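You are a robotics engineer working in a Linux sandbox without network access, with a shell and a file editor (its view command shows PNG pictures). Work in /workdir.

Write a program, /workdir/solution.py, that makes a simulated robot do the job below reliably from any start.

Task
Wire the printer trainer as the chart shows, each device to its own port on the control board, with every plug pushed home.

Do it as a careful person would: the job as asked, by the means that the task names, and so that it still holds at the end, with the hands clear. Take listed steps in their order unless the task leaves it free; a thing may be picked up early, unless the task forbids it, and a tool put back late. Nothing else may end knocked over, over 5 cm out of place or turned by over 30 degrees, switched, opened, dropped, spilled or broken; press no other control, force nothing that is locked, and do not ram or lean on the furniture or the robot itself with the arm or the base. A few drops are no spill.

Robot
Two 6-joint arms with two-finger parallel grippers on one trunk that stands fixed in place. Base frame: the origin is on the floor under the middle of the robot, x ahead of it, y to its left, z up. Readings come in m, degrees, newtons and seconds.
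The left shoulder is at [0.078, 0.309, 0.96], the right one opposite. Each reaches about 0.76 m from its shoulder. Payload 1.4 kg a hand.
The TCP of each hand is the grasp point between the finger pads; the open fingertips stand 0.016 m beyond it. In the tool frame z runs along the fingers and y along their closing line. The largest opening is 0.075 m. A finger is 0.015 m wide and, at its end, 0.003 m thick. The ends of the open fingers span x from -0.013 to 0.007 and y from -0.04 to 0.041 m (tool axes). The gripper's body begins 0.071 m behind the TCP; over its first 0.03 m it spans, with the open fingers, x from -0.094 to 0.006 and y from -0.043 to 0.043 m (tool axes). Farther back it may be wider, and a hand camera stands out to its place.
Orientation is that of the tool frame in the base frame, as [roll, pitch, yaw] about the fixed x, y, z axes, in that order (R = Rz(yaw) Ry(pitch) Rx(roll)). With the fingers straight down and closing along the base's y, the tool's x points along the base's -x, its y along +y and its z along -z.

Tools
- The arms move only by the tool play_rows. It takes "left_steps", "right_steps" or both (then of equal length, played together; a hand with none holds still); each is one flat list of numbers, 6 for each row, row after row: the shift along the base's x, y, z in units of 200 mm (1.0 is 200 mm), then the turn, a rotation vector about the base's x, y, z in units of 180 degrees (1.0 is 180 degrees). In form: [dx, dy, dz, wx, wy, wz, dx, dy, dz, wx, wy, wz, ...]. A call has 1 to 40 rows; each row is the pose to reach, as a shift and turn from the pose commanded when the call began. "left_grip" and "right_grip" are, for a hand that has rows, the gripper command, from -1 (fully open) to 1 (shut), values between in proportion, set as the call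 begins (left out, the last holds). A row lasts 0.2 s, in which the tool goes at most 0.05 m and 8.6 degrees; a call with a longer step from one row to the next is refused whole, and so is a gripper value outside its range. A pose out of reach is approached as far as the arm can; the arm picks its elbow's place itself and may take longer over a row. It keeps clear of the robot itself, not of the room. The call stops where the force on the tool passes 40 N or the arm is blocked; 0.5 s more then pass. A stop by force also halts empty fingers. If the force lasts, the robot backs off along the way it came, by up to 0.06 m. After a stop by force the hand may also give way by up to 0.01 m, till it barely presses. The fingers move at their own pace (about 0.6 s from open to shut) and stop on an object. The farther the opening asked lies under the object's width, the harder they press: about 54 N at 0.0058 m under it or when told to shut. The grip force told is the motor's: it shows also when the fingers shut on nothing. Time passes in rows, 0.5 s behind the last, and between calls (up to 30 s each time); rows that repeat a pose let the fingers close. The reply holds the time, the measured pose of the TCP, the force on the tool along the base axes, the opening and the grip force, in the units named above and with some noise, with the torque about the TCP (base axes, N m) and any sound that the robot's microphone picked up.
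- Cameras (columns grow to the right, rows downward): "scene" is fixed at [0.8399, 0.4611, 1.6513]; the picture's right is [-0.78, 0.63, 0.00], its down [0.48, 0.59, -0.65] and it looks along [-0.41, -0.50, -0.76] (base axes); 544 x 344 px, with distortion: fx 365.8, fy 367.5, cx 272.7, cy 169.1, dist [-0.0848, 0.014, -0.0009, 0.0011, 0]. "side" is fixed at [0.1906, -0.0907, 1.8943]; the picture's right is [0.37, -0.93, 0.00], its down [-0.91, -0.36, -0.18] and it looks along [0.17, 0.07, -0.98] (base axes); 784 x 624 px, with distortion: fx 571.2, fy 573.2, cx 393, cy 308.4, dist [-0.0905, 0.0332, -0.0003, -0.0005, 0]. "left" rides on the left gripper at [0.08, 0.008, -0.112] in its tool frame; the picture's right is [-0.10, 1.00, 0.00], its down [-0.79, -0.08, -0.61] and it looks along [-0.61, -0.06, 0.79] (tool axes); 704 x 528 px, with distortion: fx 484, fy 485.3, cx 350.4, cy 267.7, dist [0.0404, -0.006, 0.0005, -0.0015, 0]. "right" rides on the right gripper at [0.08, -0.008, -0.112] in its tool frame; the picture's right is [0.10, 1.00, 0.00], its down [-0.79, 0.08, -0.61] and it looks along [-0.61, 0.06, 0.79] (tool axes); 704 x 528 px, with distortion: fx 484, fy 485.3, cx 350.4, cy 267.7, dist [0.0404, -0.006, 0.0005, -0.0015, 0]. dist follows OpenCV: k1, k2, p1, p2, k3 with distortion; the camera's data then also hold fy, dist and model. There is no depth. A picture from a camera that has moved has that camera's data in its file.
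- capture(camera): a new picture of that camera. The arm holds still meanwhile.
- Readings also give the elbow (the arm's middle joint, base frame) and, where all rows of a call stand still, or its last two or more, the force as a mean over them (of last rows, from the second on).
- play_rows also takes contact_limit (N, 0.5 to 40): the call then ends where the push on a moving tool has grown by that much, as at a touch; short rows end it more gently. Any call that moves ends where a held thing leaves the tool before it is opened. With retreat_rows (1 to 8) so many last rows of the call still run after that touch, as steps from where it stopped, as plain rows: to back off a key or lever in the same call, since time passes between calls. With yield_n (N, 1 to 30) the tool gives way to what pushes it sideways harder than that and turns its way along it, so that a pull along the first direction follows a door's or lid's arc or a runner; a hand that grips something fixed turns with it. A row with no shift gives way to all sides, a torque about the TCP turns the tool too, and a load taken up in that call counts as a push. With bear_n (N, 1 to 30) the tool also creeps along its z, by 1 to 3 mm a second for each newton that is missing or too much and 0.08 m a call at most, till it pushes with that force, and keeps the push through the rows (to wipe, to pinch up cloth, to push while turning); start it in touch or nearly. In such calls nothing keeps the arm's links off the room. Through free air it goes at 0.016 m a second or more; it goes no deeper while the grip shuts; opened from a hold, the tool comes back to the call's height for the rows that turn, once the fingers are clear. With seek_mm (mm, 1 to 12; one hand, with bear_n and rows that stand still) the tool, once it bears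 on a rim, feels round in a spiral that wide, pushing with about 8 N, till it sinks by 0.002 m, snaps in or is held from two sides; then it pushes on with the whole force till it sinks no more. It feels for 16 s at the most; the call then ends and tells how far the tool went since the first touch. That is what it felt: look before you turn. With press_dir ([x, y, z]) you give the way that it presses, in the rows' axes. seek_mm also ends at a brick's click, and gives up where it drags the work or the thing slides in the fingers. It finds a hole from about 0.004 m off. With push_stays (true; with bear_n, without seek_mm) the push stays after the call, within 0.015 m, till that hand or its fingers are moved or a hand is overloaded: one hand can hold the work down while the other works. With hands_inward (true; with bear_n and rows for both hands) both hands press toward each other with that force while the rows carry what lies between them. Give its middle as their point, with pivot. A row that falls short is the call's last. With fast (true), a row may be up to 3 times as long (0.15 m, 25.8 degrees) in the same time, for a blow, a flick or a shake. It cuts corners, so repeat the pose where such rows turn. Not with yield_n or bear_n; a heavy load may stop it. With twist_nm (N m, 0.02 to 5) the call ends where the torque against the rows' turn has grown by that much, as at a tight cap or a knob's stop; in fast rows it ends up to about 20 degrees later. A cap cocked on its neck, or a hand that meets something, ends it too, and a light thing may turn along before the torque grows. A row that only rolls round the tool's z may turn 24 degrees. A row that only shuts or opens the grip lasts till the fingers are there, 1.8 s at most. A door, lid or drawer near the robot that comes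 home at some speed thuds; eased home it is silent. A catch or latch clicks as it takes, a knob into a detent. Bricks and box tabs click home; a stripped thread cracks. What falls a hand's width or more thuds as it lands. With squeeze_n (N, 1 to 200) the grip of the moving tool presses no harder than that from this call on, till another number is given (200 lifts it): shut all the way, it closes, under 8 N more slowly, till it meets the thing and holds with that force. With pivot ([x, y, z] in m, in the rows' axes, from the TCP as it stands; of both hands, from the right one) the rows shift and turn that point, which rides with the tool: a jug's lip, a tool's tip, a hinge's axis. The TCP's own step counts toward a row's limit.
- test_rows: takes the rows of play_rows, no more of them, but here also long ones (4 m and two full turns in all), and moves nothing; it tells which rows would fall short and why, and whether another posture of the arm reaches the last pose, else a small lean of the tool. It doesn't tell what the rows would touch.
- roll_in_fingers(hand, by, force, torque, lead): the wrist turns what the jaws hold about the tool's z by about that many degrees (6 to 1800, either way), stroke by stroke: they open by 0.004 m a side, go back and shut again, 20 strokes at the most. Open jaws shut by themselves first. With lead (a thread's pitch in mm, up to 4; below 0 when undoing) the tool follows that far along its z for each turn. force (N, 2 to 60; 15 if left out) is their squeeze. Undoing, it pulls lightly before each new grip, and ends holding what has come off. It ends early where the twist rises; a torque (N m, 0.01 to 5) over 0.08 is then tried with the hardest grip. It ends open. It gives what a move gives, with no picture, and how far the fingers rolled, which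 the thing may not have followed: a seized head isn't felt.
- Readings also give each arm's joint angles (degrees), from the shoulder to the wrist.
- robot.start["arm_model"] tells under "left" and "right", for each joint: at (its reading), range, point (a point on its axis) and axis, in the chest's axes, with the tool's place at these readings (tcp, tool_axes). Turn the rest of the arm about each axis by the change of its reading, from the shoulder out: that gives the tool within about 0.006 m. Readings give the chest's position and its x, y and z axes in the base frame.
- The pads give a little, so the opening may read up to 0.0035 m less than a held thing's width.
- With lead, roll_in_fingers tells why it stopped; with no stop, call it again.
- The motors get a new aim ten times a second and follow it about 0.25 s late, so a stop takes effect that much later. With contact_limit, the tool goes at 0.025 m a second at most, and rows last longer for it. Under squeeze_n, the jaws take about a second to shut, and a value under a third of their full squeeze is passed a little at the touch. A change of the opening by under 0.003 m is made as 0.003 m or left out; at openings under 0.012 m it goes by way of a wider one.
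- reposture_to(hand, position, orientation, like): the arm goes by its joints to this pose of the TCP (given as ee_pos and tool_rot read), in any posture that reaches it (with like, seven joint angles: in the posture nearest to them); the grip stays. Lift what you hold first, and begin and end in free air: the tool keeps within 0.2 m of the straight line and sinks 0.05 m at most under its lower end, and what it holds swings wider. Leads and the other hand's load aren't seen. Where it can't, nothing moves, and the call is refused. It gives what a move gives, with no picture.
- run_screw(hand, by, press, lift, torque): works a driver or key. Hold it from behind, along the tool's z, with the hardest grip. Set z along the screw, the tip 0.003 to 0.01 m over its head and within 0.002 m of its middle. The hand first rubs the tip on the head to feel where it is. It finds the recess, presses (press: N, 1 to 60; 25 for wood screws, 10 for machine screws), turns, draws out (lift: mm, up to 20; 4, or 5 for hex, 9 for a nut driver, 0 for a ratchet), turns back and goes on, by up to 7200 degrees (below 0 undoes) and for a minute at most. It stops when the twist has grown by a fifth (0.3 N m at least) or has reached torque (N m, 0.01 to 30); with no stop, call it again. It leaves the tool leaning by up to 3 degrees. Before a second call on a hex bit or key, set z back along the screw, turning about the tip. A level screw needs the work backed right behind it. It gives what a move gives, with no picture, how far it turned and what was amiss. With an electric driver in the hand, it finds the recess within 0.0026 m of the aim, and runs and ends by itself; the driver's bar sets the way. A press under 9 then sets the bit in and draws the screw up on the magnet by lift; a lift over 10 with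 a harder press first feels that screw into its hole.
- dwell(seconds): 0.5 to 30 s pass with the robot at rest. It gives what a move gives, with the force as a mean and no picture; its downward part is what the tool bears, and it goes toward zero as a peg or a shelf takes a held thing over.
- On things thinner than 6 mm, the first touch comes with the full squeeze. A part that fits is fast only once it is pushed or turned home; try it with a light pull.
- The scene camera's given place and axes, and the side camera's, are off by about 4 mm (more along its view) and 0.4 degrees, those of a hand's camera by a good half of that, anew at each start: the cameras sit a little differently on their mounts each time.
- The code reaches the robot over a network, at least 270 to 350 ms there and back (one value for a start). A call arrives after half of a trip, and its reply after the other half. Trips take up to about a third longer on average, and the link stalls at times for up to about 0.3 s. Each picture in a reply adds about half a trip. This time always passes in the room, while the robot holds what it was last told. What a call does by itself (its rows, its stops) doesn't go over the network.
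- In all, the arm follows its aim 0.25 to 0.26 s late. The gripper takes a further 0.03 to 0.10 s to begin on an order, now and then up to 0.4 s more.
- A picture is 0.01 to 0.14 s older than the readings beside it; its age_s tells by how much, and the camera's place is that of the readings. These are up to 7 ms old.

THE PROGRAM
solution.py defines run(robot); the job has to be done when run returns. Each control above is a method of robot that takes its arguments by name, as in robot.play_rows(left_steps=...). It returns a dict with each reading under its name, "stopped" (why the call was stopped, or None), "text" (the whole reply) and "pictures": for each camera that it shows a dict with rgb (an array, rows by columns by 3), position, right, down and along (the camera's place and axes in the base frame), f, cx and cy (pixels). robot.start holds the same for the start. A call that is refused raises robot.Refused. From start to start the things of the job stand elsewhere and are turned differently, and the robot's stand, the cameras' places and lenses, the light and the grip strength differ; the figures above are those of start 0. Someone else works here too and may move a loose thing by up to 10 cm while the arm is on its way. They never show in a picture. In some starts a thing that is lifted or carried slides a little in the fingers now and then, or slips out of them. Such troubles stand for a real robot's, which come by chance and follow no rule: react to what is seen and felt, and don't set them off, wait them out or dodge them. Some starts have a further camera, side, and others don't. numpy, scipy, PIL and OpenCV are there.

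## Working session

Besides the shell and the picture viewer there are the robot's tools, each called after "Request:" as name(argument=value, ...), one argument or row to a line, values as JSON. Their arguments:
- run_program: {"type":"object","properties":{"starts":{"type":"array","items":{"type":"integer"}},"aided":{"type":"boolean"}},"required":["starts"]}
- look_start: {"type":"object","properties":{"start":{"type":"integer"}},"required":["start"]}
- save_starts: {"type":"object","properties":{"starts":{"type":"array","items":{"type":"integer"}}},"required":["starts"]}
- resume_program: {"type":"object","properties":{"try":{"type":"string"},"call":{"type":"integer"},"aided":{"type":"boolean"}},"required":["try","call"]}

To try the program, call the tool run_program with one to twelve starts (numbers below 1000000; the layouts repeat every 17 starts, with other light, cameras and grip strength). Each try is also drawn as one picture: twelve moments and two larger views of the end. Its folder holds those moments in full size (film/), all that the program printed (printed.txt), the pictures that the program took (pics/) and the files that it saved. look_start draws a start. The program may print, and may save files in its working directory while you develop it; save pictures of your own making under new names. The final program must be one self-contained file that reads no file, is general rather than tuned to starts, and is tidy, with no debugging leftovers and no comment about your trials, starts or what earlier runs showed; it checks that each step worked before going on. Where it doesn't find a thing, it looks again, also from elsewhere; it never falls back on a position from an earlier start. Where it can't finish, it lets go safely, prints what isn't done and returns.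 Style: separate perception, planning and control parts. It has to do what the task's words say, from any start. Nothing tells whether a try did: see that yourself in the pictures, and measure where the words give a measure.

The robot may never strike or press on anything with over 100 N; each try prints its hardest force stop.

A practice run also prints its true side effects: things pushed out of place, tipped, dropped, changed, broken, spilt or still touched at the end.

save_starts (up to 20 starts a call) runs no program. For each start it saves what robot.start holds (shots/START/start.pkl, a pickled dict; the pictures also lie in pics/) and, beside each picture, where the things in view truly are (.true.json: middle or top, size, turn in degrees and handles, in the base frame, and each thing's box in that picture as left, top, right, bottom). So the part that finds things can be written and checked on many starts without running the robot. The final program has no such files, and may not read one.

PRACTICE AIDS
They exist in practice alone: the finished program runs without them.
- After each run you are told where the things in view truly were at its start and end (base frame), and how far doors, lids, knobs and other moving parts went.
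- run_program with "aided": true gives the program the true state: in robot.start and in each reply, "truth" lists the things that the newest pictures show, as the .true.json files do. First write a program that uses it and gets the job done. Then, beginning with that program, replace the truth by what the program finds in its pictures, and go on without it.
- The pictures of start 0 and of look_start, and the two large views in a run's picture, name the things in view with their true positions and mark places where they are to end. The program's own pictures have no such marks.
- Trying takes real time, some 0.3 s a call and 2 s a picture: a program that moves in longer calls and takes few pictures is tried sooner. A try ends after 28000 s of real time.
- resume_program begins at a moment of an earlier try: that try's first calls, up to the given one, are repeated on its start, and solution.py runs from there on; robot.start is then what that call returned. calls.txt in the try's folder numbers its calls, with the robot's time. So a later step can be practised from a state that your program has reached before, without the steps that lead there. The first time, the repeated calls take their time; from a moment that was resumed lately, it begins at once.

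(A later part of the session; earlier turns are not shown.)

View /workdir/pics/m1.png

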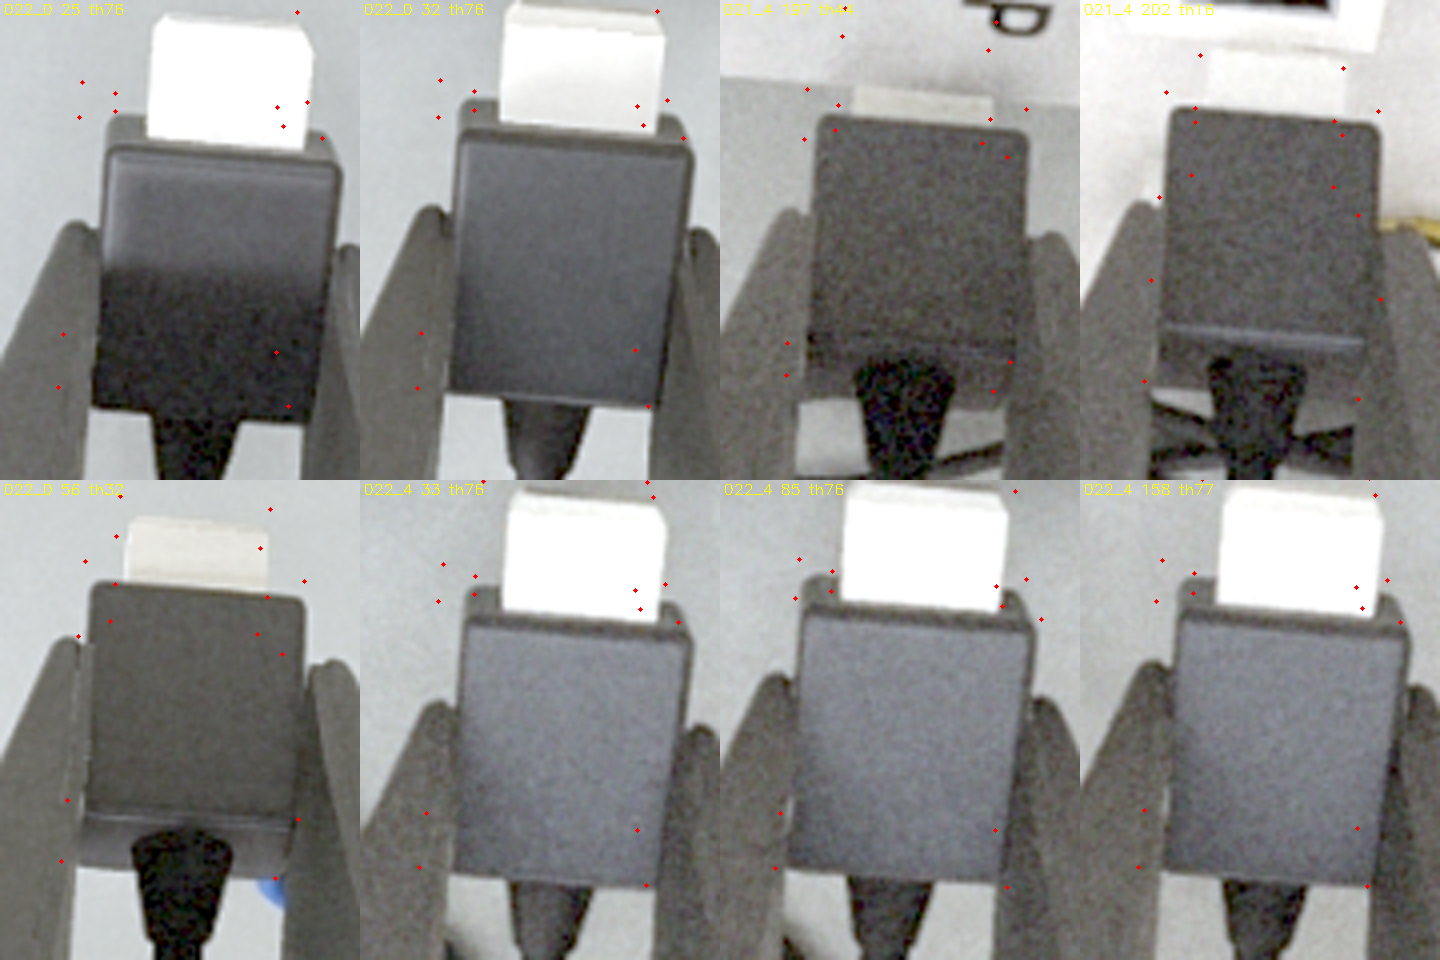

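```bash
cd /workdir; grep -n "seek" dev/*.py | cut -c1-260; grep -il "seek\|felt\|sank\|sunk" runs/0*/out.txt runs/0*/printed.txt | head; grep -ih "felt\|sank\|sunk\|seek" runs/00*/out.txt runs/00*/printed.txt runs/01*/out.txt | cut -c1-330 | head -30
```

```text
dev/e7.py:14:        r=a.play([],hold=3,bear_n=15,seek_mm=4,press_dir=[0,0,-1]); print(r['text']); a.look(); tplug(a)
```

```bash
cd /workdir; ls; wc -l src/*.py; cat src/a_models.py
```

```text
data
dev
pics
runs
shots
solution.py
src
start0
   405 src/a_models.py
   246 src/b_views.py
   384 src/c_plugs.py
    75 src/d_cables.py
   391 src/e_planning.py
   208 src/f_control.py
   438 src/g_task.py
  2147 total
"""Wires the printer trainer: every lead joins a device to its own port, as the chart shows.

Each plug is picked up as it lies, tipped in the fingers against an edge of the trainer until it
points along them, and pushed into its socket until it snaps.

Parts: models, perception, planning, control, task.  Lengths are in m, angles in rad.  Unless said
otherwise, poses are in the trainer's frame: origin on the table under the middle of its plate, x away
from the robot, y to the left, z up.
"""
import copy
import itertools
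from dataclasses import dataclass, field

import cv2
import numpy as np
from numpy.linalg import inv, norm
from scipy.spatial.distance import cdist
from scipy.spatial.transform import Rotation

MM, DEG = 1e-3, np.pi / 180
UP = np.array([0.0, 0.0, 1.0])


class Setback(Exception):
    """A step did not come off as planned."""


# ======================================================================================== MODELS
# ---------------------------------------------------------------------------------------- geometry

def rotation(vector):
    """Rotation matrices of rotation vectors (..., 3)."""
    vector = np.asarray(vector, float)
    return Rotation.from_rotvec(vector.reshape(-1, 3)).as_matrix().reshape(vector.shape + (3,))


def about(axis, angle):
    """Rotation matrices about the axis 0, 1 or 2."""
    return rotation(np.asarray(angle, float)[..., None] * np.eye(3)[axis])


def pose(place=(0, 0, 0), turn=np.eye(3)):
    place, turn = np.asarray(place, float), np.asarray(turn, float)
    out = np.zeros(np.broadcast_shapes(place.shape[:-1], turn.shape[:-2]) + (4, 4))
    out[..., :3, :3], out[..., :3, 3], out[..., 3, 3] = turn, place, 1
    return out


def carry(frame, points):
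    """Points (n, 3) of the frames (..., 4, 4) in the outer frame: (..., n, 3)."""
    return np.asarray(points) @ np.swapaxes(frame[..., :3, :3], -1, -2) + frame[..., None, :3, 3]


def shifted(frame, by):
    return pose(frame[..., :3, 3] + by, frame[..., :3, :3])


def nudged(frame, step):
    """The frame shifted by step[:3] and turned about its own origin by step[3:]."""
    return pose(frame[..., :3, 3] + step[..., :3], rotation(step[..., 3:]) @ frame[..., :3, :3])


def offset(frame, start):
    """The step that nudges start to frame."""
    turn = frame[..., :3, :3] @ np.swapaxes(start[..., :3, :3], -1, -2)
    vector = Rotation.from_matrix(turn.reshape(-1, 3, 3)).as_rotvec().reshape(turn.shape[:-1])
    return np.concatenate([frame[..., :3, 3] - start[..., :3, 3], vector], -1)


def unit(vector):
    return vector / (norm(vector, axis=-1, keepdims=True) + 1e-12)


def squared_up(matrix):
    left, _, right = np.linalg.svd(matrix)
    return left @ right


def grid(*axes):
    """All combinations of the given values, one a row."""
    return np.stack(np.meshgrid(*axes, indexing='ij'), -1).reshape(-1, len(axes)).astype(float)


def corners(low, high):
    return grid(*zip(low, high))


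def within(points, box, margin=0.0):
    """Whether points are over a box, at least the margin from its sides."""
    return ((points[..., :2] > box[0, :2] + margin) & (points[..., :2] < box[1, :2] - margin)).all(-1)


def level(direction):
    """Level unit vectors toward these directions."""
    return np.stack([np.cos(direction), np.sin(direction), 0 * direction], -1)


def bearing(vector):
    return np.arctan2(vector[..., 1], vector[..., 0])


def ramp(value, zero, one):
    return np.clip((value - zero) / (one - zero), 0, 1)


# ---------------------------------------------------------------------------------------- trainer

TABLE_HEIGHT = 0.74
TABLE = np.array([[-220, -570, -30], [420, 570, 0]]) * MM
PLATE = np.array([[-135, -200, 0], [135, 200, 12]]) * MM
BOARD = np.array([[-125.1, -150, 12], [-35.05, 150, 22.1]]) * MM
PORTS = ['X', 'Y', 'Z', 'E', 'STOP', 'FAN', 'HEAT']
DEVICES = ['Z MOTOR', 'FAN', 'X MOTOR', 'EXTRUDER', 'HEATER', 'Y MOTOR', 'END STOP']
CHART = [('X', 'X MOTOR', 'black'), ('Y', 'Y MOTOR', 'black'), ('Z', 'Z MOTOR', 'black'),
         ('E', 'EXTRUDER', 'black'), ('STOP', 'END STOP', 'yellow'), ('FAN', 'FAN', 'blue'),
         ('HEAT', 'HEATER', 'red')]
WIDER = {'black': 4.05 * MM, 'yellow': 0, 'blue': 0, 'red': 0}  # four pins against two


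@dataclass(eq=False)
class Socket:
    name: str
    colour: str
    mouth: np.ndarray
    filled: bool = False

    def hole(self):
        return np.array([4.25 * MM + WIDER[self.colour] / 2, 3.15 * MM])

    def shell(self):
        return np.array([8.85 * MM + WIDER[self.colour] / 2, 8.1 * MM])


def make_connections():
    """The (port, device socket) pair of each line of the chart."""
    return [(Socket('port ' + port, colour, np.array([-56.1, 120 - 40 * PORTS.index(port), 34.75]) * MM),
             Socket(device, colour, np.array([22.95, 165 - 55 * DEVICES.index(device), 28.8]) * MM))
            for port, device, colour in CHART]


def fixtures(sockets):
    """The trainer's solid parts: (box, the colour of lead that it could be taken for)."""
    def part(near, far, y, half, top, colour=None):
        return np.array([[near, y - half, 12], [far, y + half, top]]) * MM, colour

    parts = [(PLATE, None), (BOARD, None)]
    for socket in sockets:
        (x, y, top), (long, short) = socket.mouth / MM, socket.shell() / MM
        parts.append(part(x - long, x + long, y, short, top))
        if socket.name.startswith('port'):
            parts.append(part(-108, -92, y, 8, 31 if socket.colour == 'black' else 25, 'black'))
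        elif socket.colour == 'black':
            parts += [part(60, 102.5, y, 21, 47, 'black'), part(75, 87, y, 6, 62)]
        else:
            parts += {'blue': [part(61, 102, y, 20, 23, 'black')], 'red': [part(61, 90, y, 15, 34, 'black')],
                      'yellow': [part(61, 86, y, 16, 14, 'red'), part(71, 83, y, 12, 26, 'black')]}[socket.colour]
    return parts


# ---------------------------------------------------------------------------------------- leads
# A plug's frame lies in the front face of its body: z along the nose, y along its width.

NOSE_LENGTH, BODY_LENGTH, BOOT_LENGTH, PLUG_THICKNESS = 8 * MM, 20 * MM, 7 * MM, 12 * MM
CABLE_LENGTH, CABLE_RADIUS = 0.33, 2 * MM
BOOT_BOX = np.array([[-3, -3, -27], [3, 3, -20]]) * MM
COLOURS = list(WIDER)


def plug_width(colour):
    return 13 * MM + WIDER[colour]


def body_box(colour):
    half = np.array([PLUG_THICKNESS, plug_width(colour)]) / 2
    return np.array([[*-half, -BODY_LENGTH], [*half, 0]])


def nose_box(colour):
    half = np.array([6 * MM, 8 * MM + WIDER[colour]]) / 2
    return np.array([[*-half, 0], [*half, NOSE_LENGTH]])


def plug_turn(direction, dip=0.0, roll=0.0):
    """Axes of a plug whose nose points toward the direction, and down by the dip."""
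    return about(2, direction) @ about(1, np.pi / 2 + np.asarray(dip)) @ about(2, np.pi + np.asarray(roll))


def plug_middle(frame):
    return frame[..., :3, 3] - frame[..., :3, 2] * BODY_LENGTH / 2


def plug_tail(frame):
    return frame[..., :3, 3] - frame[..., :3, 2] * (BODY_LENGTH + BOOT_LENGTH)


def seated(socket, heading=np.pi / 2):
    """Pose of a plug that is home; it fits at headings of plus and minus a right angle."""
    return pose(socket.mouth, hand_turn(heading, 0.0))


# ---------------------------------------------------------------------------------------- chart
# The chart is a tent card.  Its frame lies in the middle of its lower edge: y to the left, z up the face.

CHART_SIZE, CHART_SLOPE = np.array([420, 300]) * MM, 60 * DEG
CHART_BARS, CHART_BAR_ENDS = {'red': 30 * MM, 'blue': 63 * MM, 'yellow': 96 * MM}, np.array([-65, 117]) * MM
BEHIND_TRAINER = np.array([[170, -330, 0], [450, 300, 270]]) * MM  # kept out of until the chart is found


def chart_frame(place):
    """Frames for places (..., 3): x, y and yaw."""
    return pose(place * [1, 1, 0], about(2, place[..., 2]) @ about(1, np.pi / 2 - CHART_SLOPE))


def chart_slices(frame, count=20):
    """Level slices through the tent, each given by its corners."""
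    half, length = CHART_SIZE[0] / 2 + 8 * MM, CHART_SIZE[1]
    back = unit(frame[:3, 2] * [1, 1, 0]) * length * np.cos(CHART_SLOPE)
    steps = np.linspace(0, length, count + 1)
    faces = [carry(frame, grid([0], [-half, half], steps[i:i + 2])) for i in range(count)]
    return [np.r_[face, face + back] for face in faces]


# ---------------------------------------------------------------------------------------- scene

@dataclass(eq=False)
class Plug:
    """A loose plug as last seen."""
    colour: str
    frame: np.ndarray
    quality: float = 0.0

    def middle(self):
        return plug_middle(self.frame)

    def solid(self):
        return carry(self.frame, np.r_[corners(*body_box(self.colour)), corners(*nose_box(self.colour))])


@dataclass
class Hold:
    """A plug in the fingers: the middle of its body in the tool frame, and its angle from the fingers.

    The angle is positive with the nose toward the camera's side.
    """
    colour: str
    middle: np.ndarray
    angle: float
    sideways: bool = False  # held by its wide faces

    def middles(self, steps):
        return SWIVEL + about(1, steps[..., 3]) @ (self.middle - SWIVEL) + steps[..., :3]

    def frame(self, steps=np.zeros(4)):
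        """The plug's pose in the tool frame, after it has slid by steps[:3] and swivelled by steps[3]."""
        turn = about(1, self.angle + steps[..., 3]) @ about(2, self.sideways * np.pi / 2)
        return pose(self.middles(steps), turn) @ pose([0, 0, BODY_LENGTH / 2])

    def moved(self, step):
        return Hold(self.colour, self.middles(step), self.angle + step[3], self.sideways)

    def turned(self, angle):
        return self.moved(np.array([0, 0, 0, angle - self.angle]))

    def tip(self):
        return carry(self.frame(), [[0, 0, NOSE_LENGTH]])[0]

    def width(self):
        return PLUG_THICKNESS if self.sideways else plug_width(self.colour)


class Scene:
    """What is known of the table."""

    def __init__(self):
        self.connections = make_connections()
        self.sockets = [socket for pair in self.connections for socket in pair]
        self.chart = None
        self.loose = []

    def solids(self):
        """What stands on the trainer: (corners, the colour of lead that it could be taken for)."""
        solids = [(corners(*box), colour) for box, colour in fixtures(self.sockets)]
        for socket in self.sockets:
            if socket.filled:
                solids += [(carry(seated(socket), corners(*body_box(socket.colour))), socket.colour),
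                           (carry(seated(socket), corners(*BOOT_BOX)), 'black')]
        return solids

    def relief(self, plugs=()):
        chart = [corners(*BEHIND_TRAINER)] if self.chart is None else chart_slices(self.chart)
        return Relief([solid for solid, _ in self.solids()] + chart + [plug.solid() for plug in plugs])


class Relief:
    """Heights over the table, as a map."""
    STEP, LOW, SHAPE = 2 * MM, np.array([-0.5, -0.8]), (500, 800)

    def __init__(self, solids):
        self.map = np.zeros(self.SHAPE, np.float32)
        for solid in sorted(solids, key=lambda points: points[:, 2].max()):
            cells = np.round((solid[:, :2] - self.LOW) / self.STEP).astype(np.int32)
            cv2.fillConvexPoly(self.map, cv2.convexHull(np.ascontiguousarray(cells[:, ::-1])), float(solid[:, 2].max()))
        self.widened = {0: self.map}

    def clearance(self, points, margin=0):
        """How far points are above whatever lies within the margin around them."""
        cells = round(margin / self.STEP)
        if cells not in self.widened:
            self.widened[cells] = cv2.dilate(self.map, cv2.getStructuringElement(cv2.MORPH_ELLIPSE, (2 * cells + 1,) * 2))
        index = np.clip((points[..., :2] - self.LOW) / self.STEP + 0.5, 0, np.array(self.SHAPE) - 1).astype(int)
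        return points[..., 2] - self.widened[cells][index[..., 0], index[..., 1]]


# ---------------------------------------------------------------------------------------- robot

JOINTS = [0, 1, 3, 4, 5, 6]
FINGERS_DOWN = np.diag([-1.0, 1.0, -1.0])
# Sections of a finger: tool z, its thickness there, and the tool x of its sloping edge.
FINGER = np.array([[16, 3, -9], [0, 5.5, -22], [-14, 9, -35], [-48, 23, -70], [-71, 25, -94]]) * MM
FINGER_EDGE = 6 * MM
PINCH = np.array([-2, 0, 9]) * MM  # middle of the finger pads' ends
SWIVEL = np.array([-5.5, 0, 8.3]) * MM  # a lightly held plug turns about this point


def hand_turn(heading, lean, roll=0.0):
    """Tool axes with the camera looking toward the heading; a positive lean raises the camera's side."""
    return about(2, heading) @ about(0, roll) @ FINGERS_DOWN @ about(1, lean)


def finger_sections(gap, side):
    """Corners (sections, 4, 3) of one finger in the tool frame."""
    return np.array([[[x, side * (gap / 2 + y), z] for x in (FINGER_EDGE, back) for y in (0, thick)]
                     for z, thick, back in FINGER])


class Kinematics:
    """Closed-form kinematics of one arm in the base frame, for arrays of postures (..., 6)."""

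    def __init__(self, start, hand):
        model = start['arm_model'][hand]
        points, axes = np.array(model['point'])[JOINTS], np.array(model['axis'])[JOINTS]
        tool_axes = np.array(model['tool_axes'])
        across = unit(np.cross(points[3] - points[2], points[1] - points[2]))
        # The two arms count some joints the opposite way; postures here count alike for both.
        self.signs = np.sign((axes * [UP, across, across, across, np.cross(across, tool_axes[2]),
                                      tool_axes[2]]).sum(1))
        at = self.posture(model['at'])
        self.limits = np.sort([self.posture(ends) for ends in np.array(model['range']).T], 0)
        chest = pose(start['chest position'], squared_up(np.array(start['chest axes']).T))
        self.base = chest @ pose(points[0])
        wrist = points[4] + axes[4] * ((points[5] - points[4]) @ axes[4])
        flat = (np.array([*points[1:4], wrist]) - points[0]) @ about(2, at[0])
        flat = flat[:, 0] + 1j * flat[:, 2]
        self.shoulder = flat[0]
        self.links = np.diff(flat) * np.exp(1j * np.cumsum(at[1:4]))
        self.tool = tool_axes @ (model['tcp'] - wrist)

    def posture(self, readings):
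        middle = np.array([0, 0, 0, 0, np.pi / 2, 0])
        return middle + self.signs * (np.radians(readings)[JOINTS] - middle)

    def readings(self, q):
        middle = np.array([0, 0, 0, 0, np.pi / 2, 0])
        return np.insert(np.degrees(middle + self.signs * (q - middle)), 2, 0)

    def skeleton(self, q):
        """Shoulder, elbow, end of the forearm and wrist: (..., 4, 3)."""
        steps = self.links * np.exp(-1j * np.cumsum(q[..., 1:4], -1))
        flat = self.shoulder + np.concatenate([0 * steps[..., :1], np.cumsum(steps, -1)], -1)
        points = np.stack([flat.real * np.cos(q[..., :1]), flat.real * np.sin(q[..., :1]), flat.imag], -1)
        return points @ self.base[:3, :3].T + self.base[:3, 3]

    def forward(self, q):
        turn = (self.base[:3, :3] @ about(2, q[..., 0]) @ about(1, q[..., 1:4].sum(-1) - np.pi)
                @ about(0, np.pi / 2 - q[..., 4]) @ about(2, -q[..., 5]) @ FINGERS_DOWN)
        return pose(self.skeleton(q)[..., 3, :] + turn @ self.tool, turn)

    def inverse(self, tool):
        """Postures for tool poses; NaN where the arm is too short.  Joint limits are not looked at."""
        tool = inv(self.base) @ tool
        wrist = tool[..., :3, 3] - tool[..., :3, :3] @ self.tool
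        swing = np.arctan2(wrist[..., 1], wrist[..., 0])
        m = about(2, -swing) @ tool[..., :3, :3] @ FINGERS_DOWN
        pitch = np.pi + np.arctan2(m[..., 0, 2], m[..., 2, 2])
        span = (norm(wrist[..., :2], axis=-1) + 1j * wrist[..., 2] - self.shoulder
                - self.links[2] * np.exp(-1j * pitch))
        upper, fore = self.links[:2]
        cosine = (abs(span) ** 2 - abs(upper) ** 2 - abs(fore) ** 2) / (2 * abs(upper * fore))
        elbow = np.arccos(np.where(abs(cosine) < 1, cosine, np.nan)) + np.angle(fore / upper)
        shoulder = np.angle(upper + fore * np.exp(-1j * elbow)) - np.angle(span)
        return np.stack([swing, shoulder, elbow, pitch - shoulder - elbow,
                         np.pi / 2 + np.arcsin(np.clip(m[..., 1, 2], -1, 1)),
                         -np.arctan2(m[..., 1, 0], m[..., 1, 1])], -1)

    def jacobian(self, q, point=(0, 0, 0)):
        """Motion (..., 6, joints) of a point of the tool frame."""
        frames = self.forward(q[..., None, :] + np.eye(7, 6, -1) * 1e-6) @ pose(point)
        return np.swapaxes(offset(frames[..., 1:, :, :], frames[..., :1, :, :]), -1, -2) / 1e-6

    def weight_torque(self, q):
        postures = q[..., None, :] + np.eye(7, 6, -1) * 1e-6
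        heights = self.skeleton(postures)[..., 2]
        hand = (self.forward(postures) @ [-0.044, 0, -0.11, 1])[..., 2]
        energy = 9.81 * ((heights[..., 1:] + heights[..., :-1]) / 2 @ [1.47, 0.98, 0.47] + hand)
        return (energy[..., :1] - energy[..., 1:]) / 1e-6
```

```bash
cd /workdir; cat src/f_control.py
```

```text
# ======================================================================================= CONTROL

STIFFNESS = np.array([80, 80, 80, 10, 10, 10.0])  # N m / rad
FRICTION_LAG = np.array([0.35, 1.55, 0.9, 0.75, 0.95, 0.87]) * DEG
WRIST_LEVER = 0.22
FULL_OPENING = 75 * MM


class Arm:
    """One arm, moved along joint paths with its friction and softness allowed for."""

    def __init__(self, robot, hand):
        self.robot, self.hand = robot, hand
        self.kinematics = Kinematics(robot.start, hand)
        self.heard = ''
        self.read(robot.start)
        self.command, self.adrift = self.q.copy(), True  # adrift: the robot's own command may differ from it
        self.lag = np.array([-FRICTION_LAG, FRICTION_LAG])
        self.blank = View(robot.start['pictures'][hand])
        self.mount = inv(self.kinematics.forward(self.q)) @ self.blank.pose
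        self.blank.mask_hand(self.mount, LOOKING_GAP)
        self.calibration = None
        self.whites = []
        self.correction = np.zeros(6)

    def read(self, reply):
        turn = Rotation.from_euler('xyz', reply[self.hand + '_tool_rot'], degrees=True).as_matrix()
        joints = self.kinematics.posture(reply[self.hand + '_joint angles'])
        solved = self.kinematics.inverse(pose(reply[self.hand + '_ee_pos'], turn))
        self.q = (joints + solved) / 2 if abs(solved - joints).max() < 0.3 * DEG else joints
        self.gap = reply[self.hand + '_finger_gap']
        self.force = np.array(reply[self.hand + '_ft_force'])
        self.heard += str(reply.get('heard', ''))

    def driven(self):
        return np.clip((self.command - self.q) / (0.6 * FRICTION_LAG), -1, 1)

    def tool(self):
        return nudged(self.calibration.tool(self.q, self.driven()), self.correction)

    def posture(self, tool):
        q = self.calibration.posture(nudged(tool, -self.correction), margin=0)
        if np.isnan(q).any():
            raise Setback('a pose is out of reach')
        return q

    def capture(self):
        reply = self.robot.capture(camera=self.hand)
        self.heard += str(reply.get('heard', ''))
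        view = View(reply['pictures'][self.hand])
        self.q = self.kinematics.inverse(view.pose @ inv(self.mount))
        return view

    def look(self, scene, hold=None):
        """Takes a picture, learns from it where the hand truly is, and gives its evidence."""
        view, mount = self.capture(), self.calibration.mount()
        view.mask_hand(mount, self.gap)
        clear = view.clear
        if hold is not None:
            view.clear = clear & ~view.outline([Plug(hold.colour, hold.frame()).solid()], mount, 10)
        view.registered = self.calibration.update(view, self.q, self.driven(), TrainerEdges(scene.sockets))
        view.clear, view.tool = clear, view.pose @ inv(self.calibration.mount())
        self.correction = offset(view.tool, self.calibration.tool(self.q, self.driven()))
        white = plate_white(view) if view.registered else None
        if white is not None:
            self.whites.append(white)
        return Evidence(view, np.median(self.whites, 0) if self.whites else np.percentile(view.rgb, 95, (0, 1)), scene)

    def play(self, commands, opening=None, hold=0, **options):
        """Sends joint commands as rows."""
        low, high = self.kinematics.limits
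        rows = [self.command]
        for goal in np.clip(np.reshape(commands, (-1, 6)), low + 0.3 * DEG, high - 0.3 * DEG):
            step = offset(*self.kinematics.forward(np.array([goal, rows[-1]])))
            count = 1 + int(max(norm(step[:3]) / 0.046, norm(step[3:]) / 0.14, abs(goal - rows[-1]).max() / 0.2))
            rows += list(np.linspace(rows[-1], goal, count + 1)[1:])
        rows = np.array(rows[1:] + rows[-1:] * hold)
        if opening is not None:
            options[self.hand + '_grip'] = float(np.clip(1 - 2 * opening / FULL_OPENING, -1, 1))
        for part in np.array_split(rows, (len(rows) - 1) // 40 + 1):
            steps = offset(self.kinematics.forward(part), self.kinematics.forward(self.command))
            options[self.hand + '_steps'] = (steps / np.repeat([0.2, np.pi], 3)).ravel().tolist()
            reply = self.robot.play_rows(**options)
            self.read(reply)
            self.command = part[-1]
            if reply['stopped'] or any('out of reach' in key for key in reply):
                self.command, self.adrift = self.q.copy(), True
                raise Setback(f'the {self.hand} arm was stopped')

    def with_lag(self, path):
        """Commands that lead each joint by its friction, and the way each joint ends up moving."""
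        commands, at, way = [], self.q, np.zeros(6)
        for q in path:
            moves = abs(q - at) > 0.12 * DEG
            way, at = np.where(moves, np.sign(q - at), way), np.where(moves, q, at)
            commands.append(at + np.where(way > 0, self.lag[1], self.lag[0]) * abs(way))
        return np.array(commands), way

    def follow(self, path, hold=2, **options):
        """Moves along joint postures through free air, and notes the lag that each joint showed."""
        start = self.q
        commands, way = self.with_lag(path)
        self.play(commands, hold=hold, **options)
        if self.adrift:
            return self.restate()
        lag = self.command - self.q
        for j in np.flatnonzero((hold > 0) & (way != 0) & (abs(self.q - start) > 0.4 * DEG)):
            self.lag[int(way[j] > 0), j] = way[j] * np.clip(way[j] * lag[j], 0.4 * FRICTION_LAG[j], 1.8 * FRICTION_LAG[j])

    def restate(self):
        """Gives the robot the command as a pose, where rows only ever tell changes."""
        tool = self.kinematics.forward(self.command)
        try:
            self.read(self.robot.reposture_to(
                hand=self.hand, position=tool[:3, 3].tolist(), like=self.kinematics.readings(self.command).tolist(),
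                orientation=Rotation.from_matrix(tool[:3, :3]).as_euler('xyz', degrees=True).tolist()))
            self.adrift = False
        except self.robot.Refused:
            pass  # it is tried again after the next move

    def travel(self, relief, goal, height, **options):
        """Moves over everything to a posture or a tool pose."""
        self.correction = np.zeros(6)
        goal = goal if goal.ndim == 1 else self.posture(goal)
        self.follow(plan_path(Room(self.calibration, relief), self.q, goal, height, self.gap), **options)

    def line(self, goal, step=8 * MM, **options):
        """Moves the tool straight to a pose, by this much a row."""
        start = self.tool()
        change = offset(goal, start)
        count = 1 + int(max(norm(change[:3]) / step, norm(change[3:]) / (6 * step)))
        self.follow(self.posture(nudged(start, np.outer(np.arange(1, count + 1) / count, change))), **options)

    def rise(self, by, step=8 * MM, **options):
        """Lifts the hand straight up, however it has to tilt for that."""
        count = 1 + int(by / step)
        start = (self.kinematics.forward(self.q) @ pose(PINCH))[:3, 3]
        places = start + np.outer(np.arange(1, count + 1) / count, by * UP)
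        self.follow(bent(self.kinematics, np.tile(self.q, (count, 1)), places), **options)

    def relax(self):
        """Takes the lead out of the command, so that no joint creeps on."""
        self.play(self.q + 0.3 * np.clip(self.command - self.q, -FRICTION_LAG, FRICTION_LAG))

    def landing(self, point, place):
        """Turns of the shoulder and the two wrist joints that bring a point of the tool to a place."""
        q = self.q.copy()
        for _ in range(3):
            at = carry(nudged(self.calibration.tool(q, self.driven()), self.correction), [point])[0]
            q[[1, 3, 4]] += np.linalg.solve(self.kinematics.jacobian(q, point)[:3, [1, 3, 4]], place - at)
        return q - self.q

    def line_up(self, point, place, tolerance, tries):
        """Trims the wrist until a dip of the shoulder alone lands a point of the tool on a place.

        The big joints stick and jump by millimetres; the wrist's short levers make finer steps.
        """
        for _ in range(tries):
            change = self.landing(point, place) * [0, 0, 0, 1, 1, 0]
            change *= abs(change) * WRIST_LEVER > tolerance
            if not change.any():
                break
            way, goal = np.sign(change), self.q + change
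            lead = np.where(way > 0, self.lag[1], self.lag[0]) * abs(way)
            rest = np.where(way != 0, goal + 0.4 * lead, self.command)
            self.play([np.where(way != 0, goal + lead, rest)] * 4 + [rest])
            for j in np.flatnonzero(way):
                self.lag[int(way[j] > 0), j] += 0.6 * np.clip(goal[j] - self.q[j], -0.3 * DEG, 0.3 * DEG)

    def lower(self, point, place, tolerance, tries, beyond=0.0):
        """Brings a point of the tool exactly down on a place a few millimetres below it."""
        self.line_up(point, place, tolerance, tries)
        dip = self.landing(point, place)[1] + beyond
        if dip > 0:
            command = self.command.copy()
            command[1] = self.q[1] + dip + self.lag[1, 1]
            self.play(np.linspace(self.command, command, 4)[1:], hold=2)

    def shove(self, goal, way):
        """Moves the tool level along a way to a pose, leading it on as far as a resistance holds it back."""
        change = offset(goal, self.tool())[:3]
        length = max(change @ way, 2 * MM)
        gone = np.arange(2.5 * MM, length + 0.026, 2.5 * MM)
        tools = shifted(goal, np.outer(gone - length, way) + np.outer(np.minimum(gone / length - 1, 0), change * UP))
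        postures = self.calibration.posture(nudged(tools, -self.correction), margin=0)
        commands = self.with_lag(postures[np.cumsum(np.isnan(postures[:, 0])) == 0])[0]
        done, lead = 0, 4 * MM
        while done < len(commands):
            upto = max(np.searchsorted(gone, length + lead), done + 1)
            self.play(commands[done:upto], hold=2)
            done, short = upto, offset(goal, self.tool())[:3] @ way
            if short < 1.5 * MM:
                break
            lead += short

    def jaws(self, opening, squeeze=200, hold=3):
        self.play([], opening=opening, hold=hold, squeeze_n=squeeze)

    def press(self, q, point, forces):
        """Makes a point of the tool bear down with one force after the other, from where it was at posture q."""
        self.play(q - np.outer(forces, self.kinematics.jacobian(q, point)[2] / STIFFNESS), hold=1)

    def hears(self, sound):
        """Whether the sound has been heard since it was last asked for."""
        heard, self.heard = sound in self.heard, self.heard.replace(sound, '')
        return heard
```

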